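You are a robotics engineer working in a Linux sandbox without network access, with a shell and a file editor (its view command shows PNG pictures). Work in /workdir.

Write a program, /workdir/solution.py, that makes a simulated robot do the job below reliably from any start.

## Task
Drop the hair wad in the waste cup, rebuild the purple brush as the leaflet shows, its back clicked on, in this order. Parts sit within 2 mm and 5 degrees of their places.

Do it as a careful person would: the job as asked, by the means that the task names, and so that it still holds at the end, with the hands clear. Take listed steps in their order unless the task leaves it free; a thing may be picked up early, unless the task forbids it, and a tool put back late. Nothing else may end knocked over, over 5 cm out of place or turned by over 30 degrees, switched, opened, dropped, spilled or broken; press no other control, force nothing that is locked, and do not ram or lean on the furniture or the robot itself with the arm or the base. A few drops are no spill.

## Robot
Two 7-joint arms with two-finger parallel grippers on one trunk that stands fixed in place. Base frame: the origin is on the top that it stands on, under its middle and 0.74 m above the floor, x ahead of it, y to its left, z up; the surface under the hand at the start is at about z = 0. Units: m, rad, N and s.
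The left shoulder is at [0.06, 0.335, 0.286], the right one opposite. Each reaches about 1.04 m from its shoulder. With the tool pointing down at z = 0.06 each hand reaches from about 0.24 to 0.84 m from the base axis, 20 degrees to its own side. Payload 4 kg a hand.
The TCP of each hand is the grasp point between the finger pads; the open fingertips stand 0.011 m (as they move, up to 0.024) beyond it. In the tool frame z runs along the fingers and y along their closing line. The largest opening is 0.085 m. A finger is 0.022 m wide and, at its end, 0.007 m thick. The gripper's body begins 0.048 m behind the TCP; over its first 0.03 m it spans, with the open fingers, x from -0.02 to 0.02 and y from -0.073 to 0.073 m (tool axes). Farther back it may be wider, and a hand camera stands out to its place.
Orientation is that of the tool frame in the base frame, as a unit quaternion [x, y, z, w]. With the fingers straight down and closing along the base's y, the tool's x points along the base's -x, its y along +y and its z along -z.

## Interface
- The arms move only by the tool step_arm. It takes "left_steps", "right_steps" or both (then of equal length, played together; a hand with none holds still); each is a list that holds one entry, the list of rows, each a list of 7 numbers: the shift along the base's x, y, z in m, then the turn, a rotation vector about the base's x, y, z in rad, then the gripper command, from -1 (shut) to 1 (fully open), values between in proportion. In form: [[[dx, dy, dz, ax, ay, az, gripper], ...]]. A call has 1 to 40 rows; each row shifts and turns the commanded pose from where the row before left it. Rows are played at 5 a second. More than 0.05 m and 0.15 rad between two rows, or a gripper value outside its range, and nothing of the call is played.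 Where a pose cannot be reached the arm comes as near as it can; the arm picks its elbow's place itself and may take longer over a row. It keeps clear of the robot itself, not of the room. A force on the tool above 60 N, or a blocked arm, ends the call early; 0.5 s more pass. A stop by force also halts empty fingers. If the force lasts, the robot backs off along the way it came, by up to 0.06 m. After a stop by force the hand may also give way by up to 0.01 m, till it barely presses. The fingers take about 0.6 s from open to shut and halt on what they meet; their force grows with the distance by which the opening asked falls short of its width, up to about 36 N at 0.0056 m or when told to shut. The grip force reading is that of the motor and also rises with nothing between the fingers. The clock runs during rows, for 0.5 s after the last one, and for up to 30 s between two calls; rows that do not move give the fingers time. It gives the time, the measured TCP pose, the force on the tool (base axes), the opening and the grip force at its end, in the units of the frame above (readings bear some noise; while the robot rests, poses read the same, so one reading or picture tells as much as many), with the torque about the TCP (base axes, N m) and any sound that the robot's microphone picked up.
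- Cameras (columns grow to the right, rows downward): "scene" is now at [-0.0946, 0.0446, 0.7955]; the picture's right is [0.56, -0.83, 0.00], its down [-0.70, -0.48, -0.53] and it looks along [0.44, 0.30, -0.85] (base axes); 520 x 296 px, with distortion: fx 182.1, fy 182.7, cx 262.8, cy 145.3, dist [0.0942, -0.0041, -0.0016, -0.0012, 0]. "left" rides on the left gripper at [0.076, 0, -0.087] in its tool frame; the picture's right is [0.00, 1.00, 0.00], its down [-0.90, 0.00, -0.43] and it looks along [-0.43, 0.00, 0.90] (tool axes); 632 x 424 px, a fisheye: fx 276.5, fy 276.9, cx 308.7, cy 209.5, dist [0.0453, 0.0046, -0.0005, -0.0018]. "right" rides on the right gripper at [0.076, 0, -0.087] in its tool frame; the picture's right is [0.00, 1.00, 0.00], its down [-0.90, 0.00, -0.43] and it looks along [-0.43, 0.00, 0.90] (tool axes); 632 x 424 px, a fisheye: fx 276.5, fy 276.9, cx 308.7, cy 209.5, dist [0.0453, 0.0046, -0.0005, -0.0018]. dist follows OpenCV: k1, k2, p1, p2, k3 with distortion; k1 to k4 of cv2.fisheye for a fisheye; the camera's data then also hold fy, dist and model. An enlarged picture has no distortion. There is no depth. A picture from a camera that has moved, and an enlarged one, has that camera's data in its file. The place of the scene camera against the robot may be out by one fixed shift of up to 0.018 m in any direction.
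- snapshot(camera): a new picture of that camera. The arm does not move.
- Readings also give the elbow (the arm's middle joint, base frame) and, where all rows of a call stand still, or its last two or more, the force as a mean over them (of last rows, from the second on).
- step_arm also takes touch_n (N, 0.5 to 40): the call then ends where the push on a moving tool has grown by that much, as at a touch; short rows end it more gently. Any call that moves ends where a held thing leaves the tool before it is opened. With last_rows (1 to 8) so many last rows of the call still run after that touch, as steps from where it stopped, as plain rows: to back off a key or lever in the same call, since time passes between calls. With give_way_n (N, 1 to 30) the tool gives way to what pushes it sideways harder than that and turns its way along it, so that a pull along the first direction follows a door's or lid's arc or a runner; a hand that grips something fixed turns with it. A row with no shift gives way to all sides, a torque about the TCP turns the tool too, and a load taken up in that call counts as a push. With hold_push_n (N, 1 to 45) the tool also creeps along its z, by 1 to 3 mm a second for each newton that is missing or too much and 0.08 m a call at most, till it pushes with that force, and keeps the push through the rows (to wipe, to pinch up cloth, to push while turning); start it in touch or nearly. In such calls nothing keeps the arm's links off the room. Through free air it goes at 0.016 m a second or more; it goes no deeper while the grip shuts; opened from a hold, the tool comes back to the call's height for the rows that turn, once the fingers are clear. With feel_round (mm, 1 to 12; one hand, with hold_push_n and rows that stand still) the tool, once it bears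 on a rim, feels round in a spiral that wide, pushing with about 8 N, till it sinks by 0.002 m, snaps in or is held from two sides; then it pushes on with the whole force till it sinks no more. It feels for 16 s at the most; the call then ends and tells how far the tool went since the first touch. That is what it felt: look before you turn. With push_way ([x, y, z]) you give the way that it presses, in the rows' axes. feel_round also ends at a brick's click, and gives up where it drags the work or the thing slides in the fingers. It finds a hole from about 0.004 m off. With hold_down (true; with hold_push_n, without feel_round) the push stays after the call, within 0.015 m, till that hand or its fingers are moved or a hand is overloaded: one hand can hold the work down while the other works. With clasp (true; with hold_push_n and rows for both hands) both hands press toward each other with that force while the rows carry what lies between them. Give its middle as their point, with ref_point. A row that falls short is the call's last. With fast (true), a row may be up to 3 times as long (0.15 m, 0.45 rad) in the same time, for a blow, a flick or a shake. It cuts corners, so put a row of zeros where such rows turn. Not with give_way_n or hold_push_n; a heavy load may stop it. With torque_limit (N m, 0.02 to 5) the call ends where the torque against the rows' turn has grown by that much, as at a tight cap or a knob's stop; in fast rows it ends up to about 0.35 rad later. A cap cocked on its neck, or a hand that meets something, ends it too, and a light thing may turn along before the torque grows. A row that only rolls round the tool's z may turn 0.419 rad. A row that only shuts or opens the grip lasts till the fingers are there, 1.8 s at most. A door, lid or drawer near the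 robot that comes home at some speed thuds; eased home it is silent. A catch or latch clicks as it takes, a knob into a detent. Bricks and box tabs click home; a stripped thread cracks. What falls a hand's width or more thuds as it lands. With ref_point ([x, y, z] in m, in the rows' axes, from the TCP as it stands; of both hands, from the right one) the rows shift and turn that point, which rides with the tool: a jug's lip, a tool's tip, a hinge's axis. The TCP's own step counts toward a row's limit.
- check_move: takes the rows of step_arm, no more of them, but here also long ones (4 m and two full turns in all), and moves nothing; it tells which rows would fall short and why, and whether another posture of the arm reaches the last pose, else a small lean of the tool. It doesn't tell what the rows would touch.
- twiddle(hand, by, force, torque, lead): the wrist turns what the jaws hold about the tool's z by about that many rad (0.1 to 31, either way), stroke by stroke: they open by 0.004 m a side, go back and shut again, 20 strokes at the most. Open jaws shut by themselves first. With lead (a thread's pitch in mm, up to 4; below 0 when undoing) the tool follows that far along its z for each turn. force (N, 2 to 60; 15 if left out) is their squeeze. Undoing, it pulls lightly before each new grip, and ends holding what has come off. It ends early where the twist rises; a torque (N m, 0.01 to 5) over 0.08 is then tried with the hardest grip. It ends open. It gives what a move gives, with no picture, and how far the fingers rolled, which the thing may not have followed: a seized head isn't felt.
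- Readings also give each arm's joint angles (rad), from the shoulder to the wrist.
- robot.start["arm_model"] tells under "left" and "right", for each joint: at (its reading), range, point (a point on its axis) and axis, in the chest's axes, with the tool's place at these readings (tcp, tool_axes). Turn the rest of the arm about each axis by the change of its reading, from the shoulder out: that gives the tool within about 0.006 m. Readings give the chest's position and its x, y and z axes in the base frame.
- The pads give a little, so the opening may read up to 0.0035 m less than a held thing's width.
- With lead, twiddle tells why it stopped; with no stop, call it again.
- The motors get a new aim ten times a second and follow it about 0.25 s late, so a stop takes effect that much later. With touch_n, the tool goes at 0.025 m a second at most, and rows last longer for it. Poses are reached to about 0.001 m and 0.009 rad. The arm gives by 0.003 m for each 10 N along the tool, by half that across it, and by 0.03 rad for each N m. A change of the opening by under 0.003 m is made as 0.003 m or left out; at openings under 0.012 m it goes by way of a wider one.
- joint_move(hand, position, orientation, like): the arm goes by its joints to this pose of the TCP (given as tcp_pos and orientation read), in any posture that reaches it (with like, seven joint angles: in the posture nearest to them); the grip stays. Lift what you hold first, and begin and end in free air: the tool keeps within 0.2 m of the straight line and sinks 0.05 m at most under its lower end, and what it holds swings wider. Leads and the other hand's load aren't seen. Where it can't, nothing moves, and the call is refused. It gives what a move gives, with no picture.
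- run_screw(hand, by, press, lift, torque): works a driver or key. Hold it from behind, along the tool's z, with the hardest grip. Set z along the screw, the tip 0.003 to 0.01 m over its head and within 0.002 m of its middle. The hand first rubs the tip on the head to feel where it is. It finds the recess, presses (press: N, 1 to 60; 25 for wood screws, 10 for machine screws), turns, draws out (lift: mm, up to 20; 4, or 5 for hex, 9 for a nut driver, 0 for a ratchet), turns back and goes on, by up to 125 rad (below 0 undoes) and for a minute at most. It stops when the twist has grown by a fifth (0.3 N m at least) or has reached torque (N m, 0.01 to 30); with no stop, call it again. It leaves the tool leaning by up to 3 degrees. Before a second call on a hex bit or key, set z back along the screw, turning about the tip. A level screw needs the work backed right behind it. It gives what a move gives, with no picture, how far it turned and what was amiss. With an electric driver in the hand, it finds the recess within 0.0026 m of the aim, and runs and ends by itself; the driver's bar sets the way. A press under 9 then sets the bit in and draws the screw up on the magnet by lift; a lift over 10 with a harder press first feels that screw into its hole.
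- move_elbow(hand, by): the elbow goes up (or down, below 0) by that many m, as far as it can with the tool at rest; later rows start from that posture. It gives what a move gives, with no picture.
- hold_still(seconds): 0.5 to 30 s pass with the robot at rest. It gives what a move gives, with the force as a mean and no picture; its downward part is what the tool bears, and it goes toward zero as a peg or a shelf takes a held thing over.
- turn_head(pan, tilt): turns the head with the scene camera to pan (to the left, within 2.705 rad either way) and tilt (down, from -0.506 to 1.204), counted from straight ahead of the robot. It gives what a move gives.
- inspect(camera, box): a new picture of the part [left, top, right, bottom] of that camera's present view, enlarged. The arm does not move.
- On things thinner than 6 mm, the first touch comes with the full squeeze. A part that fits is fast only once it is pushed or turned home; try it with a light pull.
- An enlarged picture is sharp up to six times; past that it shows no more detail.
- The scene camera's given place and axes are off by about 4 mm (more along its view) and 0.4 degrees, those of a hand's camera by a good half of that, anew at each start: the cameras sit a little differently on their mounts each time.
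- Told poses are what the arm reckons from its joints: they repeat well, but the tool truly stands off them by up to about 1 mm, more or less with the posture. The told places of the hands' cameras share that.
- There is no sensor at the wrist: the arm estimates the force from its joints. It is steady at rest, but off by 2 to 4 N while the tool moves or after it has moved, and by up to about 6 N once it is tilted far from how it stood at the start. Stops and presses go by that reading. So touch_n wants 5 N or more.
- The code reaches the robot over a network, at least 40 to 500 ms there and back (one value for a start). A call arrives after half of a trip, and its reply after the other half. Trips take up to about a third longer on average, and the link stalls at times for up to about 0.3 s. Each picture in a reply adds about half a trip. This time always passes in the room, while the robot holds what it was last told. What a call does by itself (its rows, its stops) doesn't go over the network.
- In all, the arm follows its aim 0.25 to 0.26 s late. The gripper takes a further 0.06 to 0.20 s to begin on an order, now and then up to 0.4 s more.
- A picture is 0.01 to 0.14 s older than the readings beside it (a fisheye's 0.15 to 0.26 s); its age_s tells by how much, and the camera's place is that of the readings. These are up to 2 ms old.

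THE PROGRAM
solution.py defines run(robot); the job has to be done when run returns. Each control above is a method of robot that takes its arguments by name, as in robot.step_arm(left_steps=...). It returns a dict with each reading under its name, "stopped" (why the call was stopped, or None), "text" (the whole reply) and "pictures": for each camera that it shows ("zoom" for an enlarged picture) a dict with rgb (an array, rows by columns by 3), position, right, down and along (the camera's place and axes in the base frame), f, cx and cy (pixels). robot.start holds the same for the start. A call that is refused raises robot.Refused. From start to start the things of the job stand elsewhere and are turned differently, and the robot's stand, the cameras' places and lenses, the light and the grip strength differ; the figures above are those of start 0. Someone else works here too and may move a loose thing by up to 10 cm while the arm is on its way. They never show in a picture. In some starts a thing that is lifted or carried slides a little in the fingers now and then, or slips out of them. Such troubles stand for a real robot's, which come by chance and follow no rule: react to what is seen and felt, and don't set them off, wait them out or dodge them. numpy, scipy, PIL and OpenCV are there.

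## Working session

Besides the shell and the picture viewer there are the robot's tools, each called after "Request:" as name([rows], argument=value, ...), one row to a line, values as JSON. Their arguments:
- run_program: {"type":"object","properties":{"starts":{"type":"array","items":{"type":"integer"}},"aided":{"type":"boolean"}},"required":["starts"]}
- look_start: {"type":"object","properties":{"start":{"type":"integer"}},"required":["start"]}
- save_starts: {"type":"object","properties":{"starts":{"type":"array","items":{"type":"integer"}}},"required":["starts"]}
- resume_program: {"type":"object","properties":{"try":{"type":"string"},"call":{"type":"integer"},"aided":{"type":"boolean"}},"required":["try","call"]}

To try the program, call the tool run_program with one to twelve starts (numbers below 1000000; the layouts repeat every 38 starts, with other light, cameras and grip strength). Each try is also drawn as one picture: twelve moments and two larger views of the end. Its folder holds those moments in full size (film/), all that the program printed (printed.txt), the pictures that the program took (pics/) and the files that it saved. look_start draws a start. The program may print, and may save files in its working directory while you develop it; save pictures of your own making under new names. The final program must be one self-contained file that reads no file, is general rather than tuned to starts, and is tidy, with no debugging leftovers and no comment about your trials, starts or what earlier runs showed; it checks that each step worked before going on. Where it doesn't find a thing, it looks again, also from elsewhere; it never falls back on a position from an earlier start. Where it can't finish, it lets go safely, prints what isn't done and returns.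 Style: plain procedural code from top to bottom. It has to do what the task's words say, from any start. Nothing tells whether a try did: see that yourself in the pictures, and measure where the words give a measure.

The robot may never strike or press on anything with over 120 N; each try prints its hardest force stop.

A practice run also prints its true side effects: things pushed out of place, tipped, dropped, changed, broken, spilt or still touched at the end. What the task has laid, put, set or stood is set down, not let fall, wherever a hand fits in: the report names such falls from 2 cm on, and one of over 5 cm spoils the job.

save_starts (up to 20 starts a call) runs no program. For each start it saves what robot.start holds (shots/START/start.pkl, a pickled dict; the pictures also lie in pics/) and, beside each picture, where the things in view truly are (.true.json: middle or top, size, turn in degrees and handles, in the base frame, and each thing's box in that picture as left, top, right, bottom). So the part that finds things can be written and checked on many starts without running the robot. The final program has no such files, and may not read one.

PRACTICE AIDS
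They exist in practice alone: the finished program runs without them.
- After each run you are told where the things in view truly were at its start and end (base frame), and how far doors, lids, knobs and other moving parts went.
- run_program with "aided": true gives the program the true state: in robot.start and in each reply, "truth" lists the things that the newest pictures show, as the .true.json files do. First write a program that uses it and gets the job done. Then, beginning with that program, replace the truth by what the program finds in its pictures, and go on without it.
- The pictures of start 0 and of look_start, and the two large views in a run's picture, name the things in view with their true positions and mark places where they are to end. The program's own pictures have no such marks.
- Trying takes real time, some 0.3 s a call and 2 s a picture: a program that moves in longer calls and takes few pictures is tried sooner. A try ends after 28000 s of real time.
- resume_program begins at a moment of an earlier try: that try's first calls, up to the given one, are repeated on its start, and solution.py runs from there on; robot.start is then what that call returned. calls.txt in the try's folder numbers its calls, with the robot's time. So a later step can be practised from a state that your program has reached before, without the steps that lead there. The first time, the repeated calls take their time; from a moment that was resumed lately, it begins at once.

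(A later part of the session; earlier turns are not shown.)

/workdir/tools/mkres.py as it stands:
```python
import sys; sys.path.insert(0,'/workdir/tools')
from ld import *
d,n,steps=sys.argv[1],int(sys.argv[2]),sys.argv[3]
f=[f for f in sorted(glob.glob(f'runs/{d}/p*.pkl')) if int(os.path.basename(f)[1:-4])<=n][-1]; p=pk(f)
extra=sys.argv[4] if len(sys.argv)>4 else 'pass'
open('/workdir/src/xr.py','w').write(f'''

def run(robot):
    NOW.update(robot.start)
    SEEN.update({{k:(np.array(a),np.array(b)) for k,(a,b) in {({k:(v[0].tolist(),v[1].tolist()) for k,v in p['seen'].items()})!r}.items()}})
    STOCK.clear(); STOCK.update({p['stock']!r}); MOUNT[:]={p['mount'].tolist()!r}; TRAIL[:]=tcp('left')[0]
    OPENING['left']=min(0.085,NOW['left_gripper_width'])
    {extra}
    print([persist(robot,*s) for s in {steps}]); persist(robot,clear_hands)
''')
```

Request:
resume_program(try="044_start31", call=129, aided=true)

```text
start 31: the program crashed; ended at 235 s after 3 calls; force stops 0; side effects: none; picture: runs/046_start31/film.png
truly, at the start (base frame, m): hair wad middle [0.423, 0.515, 0.051], turned 0.0 degrees; waste cup top [0.38, 0.623, 0.016], turned -90.0 degrees; red brush cushion middle [0.26, 0.128, 0.02], turned 161.0 degrees; pin row middle [0.402, 0.405, 0.027], turned 0.0 degrees; pin row middle [0.402, 0.363, 0.027], turned 0.0 degrees; pin row middle [0.402, 0.321, 0.027], turned 0.0 degrees; pin row middle [0.402, 0.279, 0.027], turned 0.0 degrees; pin row middle [0.402, 0.237, 0.027], turned 0.0 degrees; pin row middle [0.402, 0.195, 0.027], turned 0.0 degrees; pin row middle [0.402, 0.153, 0.027], turned 0.0 degrees; pin row middle [0.402, 0.111, 0.027], turned 0.0 degrees; pin row middle [0.402, 0.069, 0.027], turned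 0.0 degrees; pin row middle [0.402, 0.027, 0.027], turned 0.0 degrees; purple brush back middle [0.28, 0.029, 0.019], turned -165.0 degrees; brush leaflet middle [0.64, 0.444, 0.133], turned -90.0 degrees; hairbrush middle [0.35, 0.515, 0.029], turned 0.0 degrees
truly, at the end (base frame, m): hair wad middle [0.423, 0.515, 0.051], turned 0.0 degrees; waste cup top [0.38, 0.623, 0.016], turned -90.0 degrees; red brush cushion middle [0.295, 0.371, 0.04], turned -90.0 degrees; pin row middle [0.223, 0.384, 0.011], turned 72.0 degrees; pin row middle [0.402, 0.363, 0.027], turned 0.0 degrees; pin row middle [0.402, 0.321, 0.027], turned 0.0 degrees; pin row middle [0.402, 0.279, 0.027], turned 0.0 degrees; pin row middle [0.402, 0.237, 0.027], turned 0.0 degrees; pin row middle [0.402, 0.195, 0.027], turned 0.0 degrees; pin row middle [0.402, 0.153, 0.027], turned 0.0 degrees; pin row middle [0.402, 0.111, 0.027], turned 0.0 degrees; pin row middle [0.402, 0.069, 0.027], turned 0.0 degrees; pin row middle [0.402, 0.027, 0.027], turned 0.0 degrees; purple brush back middle [0.28, 0.029, 0.019], turned -165.0 degrees; purple brush handle middle [0.295, 0.306, 0.043], turned -90.0 degrees; brush board middle [0.35, 0.325, 0.023], turned -90.0 degrees
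Traceback (most recent call last):
  File "solution.py", line 1719, in run
    try: _run(SPY)
         ~~~~^^^^^
  File "solution.py", line 1640, in run
    print([persist(robot,*s) for s in [(fit_row,0),(fit_row,1)]]); persist(robot,clear_hands)
           ~~~~~~~^^^^^^^^^^
  File "solution.py", line 1602, in persist
    step(robot, *arguments)
    ~~~~^^^^^^^^^^^^^^^^^^^
  File "solution.py", line 1681, in g
    try: r=f(*a,**k)
           ~^^^^^^^^
  File "solution.py", line 1573, in fit_row
    follow_board(robot)
    ~~~~~~~~~~~~^^^^^^^
  File "solution.py", line 1681, in g
    try: r=f(*a,**k)
           ~^^^^^^^^
  File "solution.py", line 1383, in follow_board
    after, _, share = fit([look_at_frame(robot)], "cushion", before, [0.01, 0.01, 0.0002, 0.001, 0.001, 0.03],
                           ~~~~~~~~~~~~~^^^^^^^
  File "solution.py", line 1360, in look_at_frame
    return look_closely(robot, at(SEEN["frame"], block((0.06, 0.04, 0.008))))
  File "solution.py", line 1681, in g
    try: r=f(*a,**k)
           ~^^^^^^^^
  File "solution.py", line 293, in look_closely
    first = robot.start["pictures"]["left"]
            ~~~~~~~~~~~~~~~~~~~~~~~^^^^^^^^
KeyError: 'left'
```

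```bash
cd /workdir; sed -i "s/^    NOW.update(robot.start)$/    robot.start=dict(robot.start,pictures={{'left':dict(robot.snapshot(camera='left')['pictures']['left'])}}); NOW.update(robot.start)/" tools/mkres.py; python3 tools/mkres.py 044_start31 130 "[(fit_row,0),(fit_row,1)]" "TRAIL[:]=[0.223,0.384,0.01]"; tools/build.sh g_main.py xr.py dev.py; head -c 400 src/xr.py
```

```text
def run(robot):
    robot.start=dict(robot.start,pictures={'left':dict(robot.snapshot(camera='left')['pictures']['left'])}); NOW.update(robot.start)
    SEEN.update({k:(np.array(a),np.array(b)) for k,(a,b) in {'frame': ([0.29509325725038316, 0.3707823863969763, 0.0399069949739433], [[0.0005137981257896348, -0.9999998678870233, -1.540849212902739e-05], [0.9999998649365576, 0.0005137993313710025, 
```

Request:
resume_program(try="044_start31", call=129, aided=true)

```text
start 31: the program ran to its end; ended at 497 s after 144 calls; force stops 0; side effects: none; picture: runs/047_start31/film.png
truly, at the start (base frame, m): hair wad middle [0.423, 0.515, 0.051], turned 0.0 degrees; waste cup top [0.38, 0.623, 0.016], turned -90.0 degrees; red brush cushion middle [0.26, 0.128, 0.02], turned 161.0 degrees; pin row middle [0.402, 0.405, 0.027], turned 0.0 degrees; pin row middle [0.402, 0.363, 0.027], turned 0.0 degrees; pin row middle [0.402, 0.321, 0.027], turned 0.0 degrees; pin row middle [0.402, 0.279, 0.027], turned 0.0 degrees; pin row middle [0.402, 0.237, 0.027], turned 0.0 degrees; pin row middle [0.402, 0.195, 0.027], turned 0.0 degrees; pin row middle [0.402, 0.153, 0.027], turned 0.0 degrees; pin row middle [0.402, 0.111, 0.027], turned 0.0 degrees; pin row middle [0.402, 0.069, 0.027], turned 0.0 degrees; pin row middle [0.402, 0.027, 0.027], turned 0.0 degrees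; purple brush back middle [0.28, 0.029, 0.019], turned -165.0 degrees; brush leaflet middle [0.64, 0.444, 0.133], turned -90.0 degrees; hairbrush middle [0.35, 0.515, 0.029], turned 0.0 degrees
truly, at the end (base frame, m): hair wad middle [0.423, 0.515, 0.051], turned 0.0 degrees; waste cup top [0.38, 0.623, 0.016], turned -90.0 degrees; red brush cushion middle [0.295, 0.371, 0.04], turned -90.0 degrees; pin row middle [0.276, 0.371, 0.032], turned 90.0 degrees; pin row middle [0.28, 0.37, 0.032], turned 90.0 degrees; pin row middle [0.402, 0.321, 0.027], turned 0.0 degrees; pin row middle [0.402, 0.279, 0.027], turned 0.0 degrees; pin row middle [0.402, 0.237, 0.027], turned 0.0 degrees; pin row middle [0.402, 0.195, 0.027], turned 0.0 degrees; pin row middle [0.402, 0.153, 0.027], turned 0.0 degrees; pin row middle [0.402, 0.111, 0.027], turned 0.0 degrees; pin row middle [0.402, 0.069, 0.027], turned 0.0 degrees; pin row middle [0.402, 0.027, 0.027], turned 0.0 degrees; purple brush back middle [0.28, 0.029, 0.019], turned -165.0 degrees; waste cup middle [0.38, 0.623, 0.042], turned -90.0 degrees; hairbrush middle [0.35, 0.515, 0.029], turned 0.0 degrees
fit_row: no room to grip the row where it lay
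fit_row: stopped in row 20 (left hand): the held thing left the tool; the commanded pose is now the measured one
[True, True]
```

```bash
cd /workdir; tools/wl.sh 047 31 0 200; python3 tools/mkres.py 044_start28 77 "[(fit_row,0),(fit_row,1),(fit_row,2)]" "STOCK.discard(0)"; tools/build.sh g_main.py xr.py dev.py
```

```text
#5 t235 fit cushion [294.9 370.7 40.0] y90.1 t0.0 share 0.92 guess [294.8 370.9 39.9] y90.2 t0.0 T[([295, 371, 40], -90.0, 0)]
#5 t235 follow_board None
#9 t240 count_rows 0000000000 [([223, 384, 11], 72.0, 107)]
#13 t248 free_spot [ 0.475 -0.129  0.   ]
#26 t269 loose_row [223. 384.  10.] x[0.32 0.94 0.1 ] z[-0.9   0.33 -0.29] near [0.22 0.38] T[([223, 384, 11], 72.0, 107)]
#26 t269 best_grasp row of 936: None
#27 t269 best_grasp row of 116: ('left', 1.8, '[201.2 389.7 27.8] y10.4 t155.0', 0.0)
#33 t288 shove [ 0.004 -0.02   0.   ]
#33 SETBACK in fit_row no room to grip the row where it lay 
#37 t295 fit cushion [294.8 371.1 40.0] y90.2 t0.0 share 0.91 guess [294.8 370.9 39.9] y90.2 t0.0 T[([295, 371, 40], -90.0, 0)]
#37 t295 follow_board None
#41 t300 count_rows 0000000000 [([227, 383, 12], 79.0, 114)]
#44 t305 free_spot [ 0.475 -0.129  0.   ]
  #48 elbow left [-1.794, 0.129, -1.578, 2.47, 0.211, 0.684, 2.142]
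#58 t328 loose_row [227. 384.  12.] x[0.19 0.98 0.09] z[-0.89  0.21 -0.4 ] near [0.23 0.36] T[([227, 383, 12], 79.0, 114)]
#59 t328 best_grasp row of 624: ('left', 4.7, '[209.7 386.9 13.7] y-9.0 t157.0', 0.08)
#63 t344 close_on left [211.5 386.3 19.0] y-9.5 t157.1 w0.0821 cost 4.7 q[-0.4  0.7 -0.4]
  #66 stop stopped in row 20 (left hand): the held thing left the tool; [0.4743, -0.113, 0.0453] 0.0697 0.2499
#67 SETBACK in fit_row stopped in row 20 (left hand): the held thing left the tool; the commanded pose is now the measured one 
#72 t363 fit cushion [294.7 370.7 40.0] y90.2 t0.0 share 0.88 guess [294.8 370.9 39.9] y90.2 t0.0 T[([295, 371, 40], -90.0, 0)]
#72 t363 follow_board None
#76 t368 count_rows 0000000000 [([506, -171, 1], 23.0, 88)]
#80 t376 free_spot [ 0.475 -0.129  0.   ]
#93 t397 loose_row [ 506. -171.    1.] x[0.92 0.39 0.  ] z[-0.39  0.92  0.07] near [ 0.47 -0.11] T[([506, -171, 1], 23.0, 88)]
#104 t427 close_on right [503.2 -162.1 12.4] y-67.0 t179.9 w0.0821 cost 0.0 q[0.4 0.8 0. ]
#109 t437 close_on left [511.2 -145.8 123.9] y-8.7 t133.7 w0.0035 cost 0.0 q[ 0.4  0.9 -0.1]
#112 t444 hand_over ok
#115 t450 fit_ends d[ 0.4  0.5 -3.2] r[ 2.2  0.1 -0. ] s[0.86 0.5  0.97] c[276.  371.6  69.9] t2.3 T([276, 371, 70], 90.0, 3)
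#117 t455 sink True
#123 t461 count_rows 1000000000 []
#123 t461 fit_row None
#127 t468 spine_at [402.1 363.9 27.4] y-0.0 t0.0 T([402, 363, 27], 0.0, 0)
#131 t474 close_on left [407.5 363.8 60.6] y-0.1 t167.8 w0.0035 cost 0.0 q[0.1 0.6 0.2]
#135 t483 fit_ends d[ 0.2 -0.1 -0.7] r[-0.4  0.3  0. ] s[0.76 0.46 0.91] c[281.7 371.   72. ] t0.5 T([282, 371, 72], 90.0, 0)
#137 t487 sink True
#143 t493 count_rows 1100000000 []
#143 t493 fit_row None
```

Request:
resume_program(try="044_start28", call=77, aided=true)

```text
start 28: the program ran to its end; ended at 353 s after 125 calls; force stops 0; side effects: none; picture: runs/048_start28/film.png
truly, at the start (base frame, m): hair wad middle [0.423, 0.665, 0.051], turned 0.0 degrees; waste cup top [0.38, 0.773, 0.016], turned -90.0 degrees; red brush cushion middle [0.246, 0.275, 0.02], turned 14.0 degrees; pin row middle [0.402, 0.555, 0.027], turned 0.0 degrees; pin row middle [0.402, 0.513, 0.027], turned 0.0 degrees; pin row middle [0.402, 0.471, 0.027], turned 0.0 degrees; pin row middle [0.402, 0.429, 0.027], turned 0.0 degrees; pin row middle [0.402, 0.387, 0.027], turned 0.0 degrees; pin row middle [0.402, 0.345, 0.027], turned 0.0 degrees; pin row middle [0.402, 0.303, 0.027], turned 0.0 degrees; pin row middle [0.402, 0.261, 0.027], turned 0.0 degrees; pin row middle [0.402, 0.219, 0.027], turned 0.0 degrees; pin row middle [0.402, 0.177, 0.027], turned 0.0 degrees; purple brush back middle [0.207, 0.153, 0.015], turned -21.0 degrees; purple brush handle middle [0.295, 0.455, 0.043], turned -90.0 degrees; brush leaflet middle [0.604, 0.49, 0.133], turned -95.0 degrees
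truly, at the end (base frame, m): hair wad middle [0.423, 0.665, 0.051], turned 0.0 degrees; red brush cushion middle [0.295, 0.52, 0.04], turned 90.0 degrees; pin row middle [0.276, 0.52, 0.032], turned -90.0 degrees; pin row middle [0.28, 0.52, 0.032], turned 90.0 degrees; pin row middle [0.285, 0.52, 0.032], turned 90.0 degrees; pin row middle [0.402, 0.429, 0.027], turned 0.0 degrees; pin row middle [0.402, 0.387, 0.027], turned 0.0 degrees; pin row middle [0.402, 0.345, 0.027], turned 0.0 degrees; pin row middle [0.402, 0.303, 0.027], turned 0.0 degrees; pin row middle [0.402, 0.261, 0.027], turned 0.0 degrees; pin row middle [0.402, 0.219, 0.027], turned 0.0 degrees; pin row middle [0.402, 0.177, 0.027], turned 0.0 degrees; purple brush back middle [0.207, 0.153, 0.015], turned -21.0 degrees; hairbrush middle [0.35, 0.665, 0.029], turned 0.0 degrees; purple brush handle middle [0.295, 0.455, 0.043], turned -90.0 degrees; brush board middle [0.35, 0.475, 0.023], turned -90.0 degrees
[True, True, True]
```

```bash
cd /workdir; python3 tools/mkres.py 044_start11 456 "[(fit_back,)]" "SEEN['back']=back_seat()"; tools/build.sh g_main.py xr.py dev.py
```

```text
(no output)
```

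Request:
resume_program(try="044_start11", call=456, aided=true)

```text
start 11: the program ran to its end; ended at 773 s after 12 calls; force stops 0; side effects: none; picture: runs/049_start11/film.png
truly, at the start (base frame, m): hair wad middle [0.452, 0.541, 0.051], turned -2.0 degrees; waste cup top [0.38, 0.673, 0.016], turned -90.0 degrees; red brush cushion middle [0.244, 0.198, 0.02], turned 66.0 degrees; pin row middle [0.402, 0.455, 0.027], turned 0.0 degrees; pin row middle [0.402, 0.413, 0.027], turned 0.0 degrees; pin row middle [0.402, 0.371, 0.027], turned 0.0 degrees; pin row middle [0.402, 0.329, 0.027], turned 0.0 degrees; pin row middle [0.402, 0.287, 0.027], turned 0.0 degrees; pin row middle [0.402, 0.245, 0.027], turned 0.0 degrees; pin row middle [0.402, 0.203, 0.027], turned 0.0 degrees; pin row middle [0.402, 0.161, 0.027], turned 0.0 degrees; pin row middle [0.402, 0.119, 0.027], turned 0.0 degrees; pin row middle [0.402, 0.077, 0.027], turned 0.0 degrees; purple brush back middle [0.285, 0.058, 0.019], turned -103.0 degrees; hairbrush middle [0.379, 0.543, 0.029], turned -2.0 degrees; brush leaflet middle [0.621, 0.369, 0.133], turned -91.0 degrees
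truly, at the end (base frame, m): hair wad middle [0.452, 0.541, 0.051], turned -2.0 degrees; purple brush back middle [0.295, 0.42, 0.047], turned -91.0 degrees; waste cup middle [0.38, 0.673, 0.042], turned -90.0 degrees; hairbrush middle [0.379, 0.543, 0.029], turned -2.0 degrees; yellow t-shirt middle [0.203, -0.185, 0.035], its own corners (two of the hem, then the upper outer ends) [[0.123, -0.179, 0.002], [0.202, -0.159, 0.001], [0.221, -0.283, 0.001], [0.143, -0.112, 0.003]], the middle of its top edge [0.296, -0.237, 0.002], 18% lying open; brush board middle [0.35, 0.375, 0.023], turned -90.0 degrees; purple brush handle middle [0.295, 0.355, 0.043], turned -90.0 degrees; brush leaflet middle [0.621, 0.369, 0.133], turned -91.0 degrees
[True]
```

```bash
cd /workdir; cat src/d_wad.py; sed -n 1,30p src/b_see.py; sed -n 50,152p src/b_see.py; tools/build.sh g_main.py; python3 tools/mock.py | tail -1; awk 'length>120' solution.py | wc -l; wc -l solution.py; cp solution.py tools/final_050.py
```

```text
# ---------------------------------------------------------------- the hair wad

def neck_grasp(hand, brush, offset, lean, opening, flipped):
    """A grasp on the yellow brush's handle, some way along it from the neck."""
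    point = at(brush, NECK + [offset, 0.0, 0.00016 * abs(lean) - 0.009])
    tool = gripping((point, reversed_(brush)[1] if flipped else brush[1]), np.zeros(3), lean, 0.02)
    cost = 40 * abs(offset) + abs(lean) / 15 + 30 * (0.05 - opening) + flipped
    return Grasp(cost, hand, tool, opening, GRIPS["brush"])


def bring_brush(robot, goal, home, leeway):
    """Get the yellow brush to lie within a leeway of a pose, and give its pose as then seen.
    Notes where it was first taken from as its home."""
    for moved in False, True:
        brush = find_brush(robot)
        ends = [[-0.08, 0.0, 0.0], [0.08, 0.0, 0.0]]
        if np.linalg.norm(at(brush, ends) - at(goal, ends), axis=1).max() < leeway:
            return brush
        if not moved:
            ways = product(np.arange(-8, 3) * 0.01, (0, 15, -15), (0.05, 0.036), (False, True))
            _, held = take(robot, "brush", brush, [neck_grasp("left", brush, *way) for way in ways])
            home[:] = home or [brush]
            there = carrying(held, goal)
            lift(robot, "left", "brush", brush)
            carry(robot, "left", "brush", shifted(there, 0.03 * UP), 0.095)
            set_down(robot, "left", there)
            SEEN["brush"] = goal
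    raise Setback("the yellow brush does not lie where it was put")


def wad_on(robot, brush):
    return match(look(robot), "wad", at(brush, WAD_ON_BRUSH), 0.025, [yaw_of(brush[1])], 0.002)[0] > 0.5


def pull_wad(robot, brush):
    """The right hand holds the brush down while the left lifts the wad off it."""
    travel(robot, "left", (at(brush, [0.12, 0.02, 0.15]), leaning(0)))
    close_on(robot, neck_grasp("right", brush, 0.0, 25, 0.05, True))
    try:
        tool = gripping(brush, WAD_ON_BRUSH * [1, 1, 0] + 0.014 * UP, 0, 0.049)
        close_on(robot, Grasp(0, "left", tool, 0.085, GRIPS["wad"]))
        go(robot, "left", shifted(tool, 0.07 * UP), step=0.005)
        if not (heard("pop") or holds("right")):
            set_down(robot, "left", tool)
            raise Setback("the brush came along with the wad")
        HELD["left"] = HELD["left"]._replace(tool=shifted(tool, [0.0, -0.07, -0.022]))
    finally:
        let_go(robot, "right", 0.05)
        rest(robot, "right")


def strip_brush(robot, home):
    """Lay the yellow brush on the free table, where both hands reach it, and pull the wad off."""
    if not heard("pop"):
        brush = bring_brush(robot, (free_spot(robot, "brush") + UP * LOOKS["brush"][0], np.eye(3)), home, 0.03)
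        if wad_on(robot, brush):
            pull_wad(robot, brush)


def take_loose_wad(robot):
    """Take the wad, a thin mat, across its width or, where it stands on edge, by its upper edge."""
    wad, offsets, grasps = locate(robot, "wad"), np.arange(-2, 3) * 0.012, []
    level, roll = (wad[0], yawed(yaw_of(wad[1]))), wad[1][2, 1]
    for height, spare in product((0.0, 0.004), (0.026, 0.013)):
        cost = 400 * height - 40 * spare
        grasps += grasps_on(wad if tilt_of(wad[1]) > 15 else level, 1, grid(offsets, [height]),
                            0.049 + spare, (0.03, 0.06), 0.009, cost)
        if abs(roll) > 0.55:
            edge = at(wad, grid(offsets, [0.0]) + [0.0, np.sign(roll) * (0.012 + height), 0.0])
            grasps += grasps_on(level, 1, within(level, edge), 0.021 + spare, (0.005, 0.032), 0.004, cost)
    take(robot, "wad", wad, grasps)
    lift(robot, "left", "wad", wad)


def wad_in_cup(robot):
    """Whether something brown shows in the blue cup's mouth."""
    cup = find(robot, "cup")
    picture, mouth = look(robot), block((0.04, 0.04, 0.0), 40)
    pixels = project(picture, cup[0] + mouth[np.linalg.norm(mouth, axis=1) < 0.04])[None]
    red, _, blue = colours(dict(picture, rgb=cv2.GaussianBlur(picture["rgb"], (0, 0), 1)), pixels)[0].T + 4
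    return np.mean(red > 1.1 * blue) > 0.12


def drop_wad(robot):
    carry(robot, "left", "wad", shifted(tcp("left"), 0.01 * UP), 0.0)
    cup = find(robot, "cup", 0.22)
    R = tcp("left")[1]
    tool = np.r_[(cup[0] - R @ HELD["left"].load)[:2], floor(cup[0]) + 0.078], R
    carry(robot, "left", "wad", shifted(tool, 0.03 * UP), 0.12)
    go(robot, "left", tool, step=0.005, touch_n=6)
    let_go(robot, "left", 0.065)


def bin_wad(robot):
    """Get the wad, from the left hand or from wherever it lies, into the cup."""
    if "left" not in HELD:
        if wad_in_cup(robot):
            return
        take_loose_wad(robot)
    drop_wad(robot)
    if not wad_in_cup(robot):
        raise Setback("the wad is not in the cup")


def return_brush(robot, home):
    """Put the yellow brush back, or as near to its home as the other things now allow."""
    if home:
        shifts = sorted(product(np.arange(-3, 4) * 0.01, np.arange(-3, 4) * 0.01, [0.0]), key=np.linalg.norm)
        goal = min((shifted(home[0], by) for by in shifts), key=lambda pose: overlaps("brush", pose))
        bring_brush(robot, goal, home, 0.018)


# ---------------------------------------------------------------- pictures

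def camera_pose(picture):
    axes = np.c_[picture["right"], picture["down"], picture["along"]]
    return nudged((np.array(picture["position"]), axes), picture.get("mount", MOUNT))


def project(picture, points):
    x, y, z = np.moveaxis(within(camera_pose(picture), points), -1, 0)
    if picture.get("model") != "fisheye":
        return np.stack([picture["cx"] + picture["f"] * x / z, picture["cy"] + picture["f"] * y / z], -1)
    radius = np.hypot(x, y) + 1e-12
    angle = np.arctan2(radius, z)
    scale = angle * np.polyval(np.r_[picture["dist"][::-1], 1], angle ** 2) / radius
    return np.stack([picture["cx"] + picture["f"] * x * scale, picture["cy"] + picture["fy"] * y * scale], -1)


def colours(picture, pixels):
    """The colours at a two-dimensional array of pixel places."""
    return cv2.remap(picture["rgb"].astype(np.float32), pixels.astype(np.float32), None, cv2.INTER_LINEAR,
                     borderMode=cv2.BORDER_REPLICATE)


def in_view(picture, pixels):
    height, width = picture["rgb"].shape[:2]
    u, v = pixels[..., 0], pixels[..., 1]
    inside = (u > 2) & (v > 2) & (u < width - 3) & (v < height - 3)
    if picture.get("model") == "fisheye":
        inside &= np.hypot(u - picture["cx"], v - picture["cy"]) < 1.13 * picture["f"]
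    return inside

# ---------------------------------------------------------------- finding things

def ramp(value, low, high):
    return np.clip((value - low) / (high - low), 0, 1).astype(np.float32)


def tangle(image):
    """How strong an image's fine grain is in its weakest direction, and that against the strongest, as logarithms."""
    dy, dx = np.gradient(image)
    both, aligned = gaussian_filter(dx ** 2 + dy ** 2, 2), np.abs(gaussian_filter((dx + 1j * dy) ** 2, 2))
    weakest, strongest = np.log(np.maximum([both - aligned, both + aligned], 1e-6) / 2) / 2
    return weakest, weakest - strongest


def tint_map(picture, tint):
    """How much each pixel of a whole picture has a tint, from 0 to 1."""
    maps = picture.setdefault("maps", {})
    if not maps:
        smooth = cv2.GaussianBlur(picture["rgb"].astype(np.float32), (0, 0), 0.7)
        red, green, blue = np.moveaxis(np.log(smooth + 4), -1, 0)
        red, blue = red - green, blue - green
        light = green - cv2.medianBlur((40 * green).astype(np.uint8), 151) / 40
        maps["red"] = ramp(red, 0.25, 0.45)
        maps["purple"] = ramp(np.minimum(red + blue, blue), -0.07, 0.13)
        maps["blue"] = ramp(blue - red, 0.1, 0.3)
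        maps["yellow"] = ramp(blue, -0.2, -0.55) * ramp(blue, -0.85, -0.7) * ramp(light, -0.5, -0.1)
        maps["white"] = ramp(blue, -0.35, -0.05) * ramp(blue, 0.25, 0.15) * ramp(light, -0.5, 0.1)
        grain, evenness = tangle(green)
        warmth, flush, shade = gaussian_filter([red - blue, red + blue, light], (0, 2, 2))
        maps["hair"] = (ramp(grain, -3.75, -3.35) * ramp(evenness, -1.6, -0.65) * ramp(shade, 0.13, -0.5)
                        * ramp(warmth, 0.13, 0.35) * ramp(warmth, 0.85, 0.7) * ramp(flush, -0.28, -0.14))
        maps["litter"] = np.maximum.reduce([maps["red"], ramp(blue, 0.05, 0.15), ramp(blue, -0.5, -0.6), maps["hair"]])
    return maps[tint]


def slab(x, y, half_length, half_width, middle=0.0):
    return (np.abs(x - middle) <= half_length) & (np.abs(y) <= half_width)


def pattern(name, x, y):
    """Where a thing shows which tint, seen from above: (tint, area with it, area without it)."""
    if name == "brush":
        shaft = slab(x, y, 0.04, 0.011, -0.07) | slab(x, y, 0.007, 0.011, 0.012)
        band = slab(x, y, 0.015, 0.009, -0.012)
        return [("yellow", shaft, slab(x, y, 0.07, 0.022, -0.05)), ("white", band, slab(x, y, 0.04, 0.018, -0.02))]
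    if name == "cup":
        return [("blue", np.hypot(x, y) < 0.052, np.hypot(x, y) < 0.066)]
    if name == "frame":
        rim = slab(x, y, 0.049, 0.029) & ~slab(x, y, 0.043, 0.023)
        return [("purple", rim, slab(x, y, 0.056, 0.036)),
                ("purple", slab(x, y, 0.035, 0.011, -0.14), slab(x, y, 0.035, 0.025, -0.14))]
    length, width, _ = HALF[name]
    return [(TINTS[name], slab(x, y, length, width), slab(x, y, length + 0.01, width + 0.01))]


def match(picture, name, centre, span, yaws, step):
    """The best level pose for a thing's pattern within a span round a centre, and its score."""
    size = int({"brush": 0.125, "frame": 0.18}.get(name, 0.07) / step)
    count = int(span / step) + size
    x, y = np.mgrid[-count:count + 1, -count:count + 1] * step
    pixels = project(picture, centre + np.stack([x, y, 0 * x], -1)).astype(np.float32)
    seen = in_view(picture, pixels)
    near = slice(count - size, count + size + 1)
    views = {tint: seen * cv2.remap(tint_map(picture, tint), pixels, None, cv2.INTER_LINEAR)
             for tint, _, _ in pattern(name, 0.0, 0.0)}
    best = -1.0, None
    for yaw in yaws:
        cos, sin = np.cos(np.radians(yaw)), np.sin(np.radians(yaw))
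        parts = pattern(name, (cos * x + sin * y)[near, near], (cos * y - sin * x)[near, near])
        scores = 1.0
        for tint, inner, outer in parts:
            kernel = inner / inner.sum() - (outer & ~inner) / (outer & ~inner).sum()
            contrast = cv2.matchTemplate(views[tint], kernel.astype(np.float32), cv2.TM_CCORR)
            scores = scores * np.maximum(contrast, 0) ** (1 / len(parts))
        i, j = np.unravel_index(np.argmax(scores), scores.shape)
        if scores[i, j] > best[0]:
            best = scores[i, j], (centre + [x[i + size, 0], y[0, j + size], 0], yawed(yaw))
    return best


def search(picture, name, near, span):
    """The level pose of a thing that lies within a span of a point, or None where it is not seen."""
    height, least = LOOKS[name]
    turns = {"cup": 1, "brush": 360, "frame": 360}.get(name, 180)
    _, (place, R) = match(picture, name, np.r_[near[:2], floor(near) + height], span, range(0, turns, 5), 0.003)
    if np.abs(place - near)[:2].max() > span - 0.004:
        return None
    ray = place - camera_pose(picture)[0]
    yaws = [0] if name == "cup" else yaw_of(R) + np.arange(-5, 5.1)
    found = []
    for rise in 0.0, 0.017, 0.034:
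        centre = place + ray / ray[2] * (floor(place) + height + rise - place[2])
        score, pose = match(picture, name, centre, 0.008, yaws, 0.001)
        found.append((score - 3 * rise, pose))
        if not overlaps(name, pose):
            break
    score, pose = max(found, key=lambda option: option[0])
    return pose if score > least else None


# ---------------------------------------------------------------- things that lie askew

Not done: finding the things, taking the hair wad off the yellow brush, dropping the hair wad in the cup, fitting the cushion, fitting pin row 1, fitting pin row 2, fitting pin row 3, fitting pin row 4, fitting pin row 5, fitting pin row 6, fitting pin row 7, fitting pin row 8, fitting pin row 9, fitting pin row 10, clicking the back on
0
1631 solution.py
```

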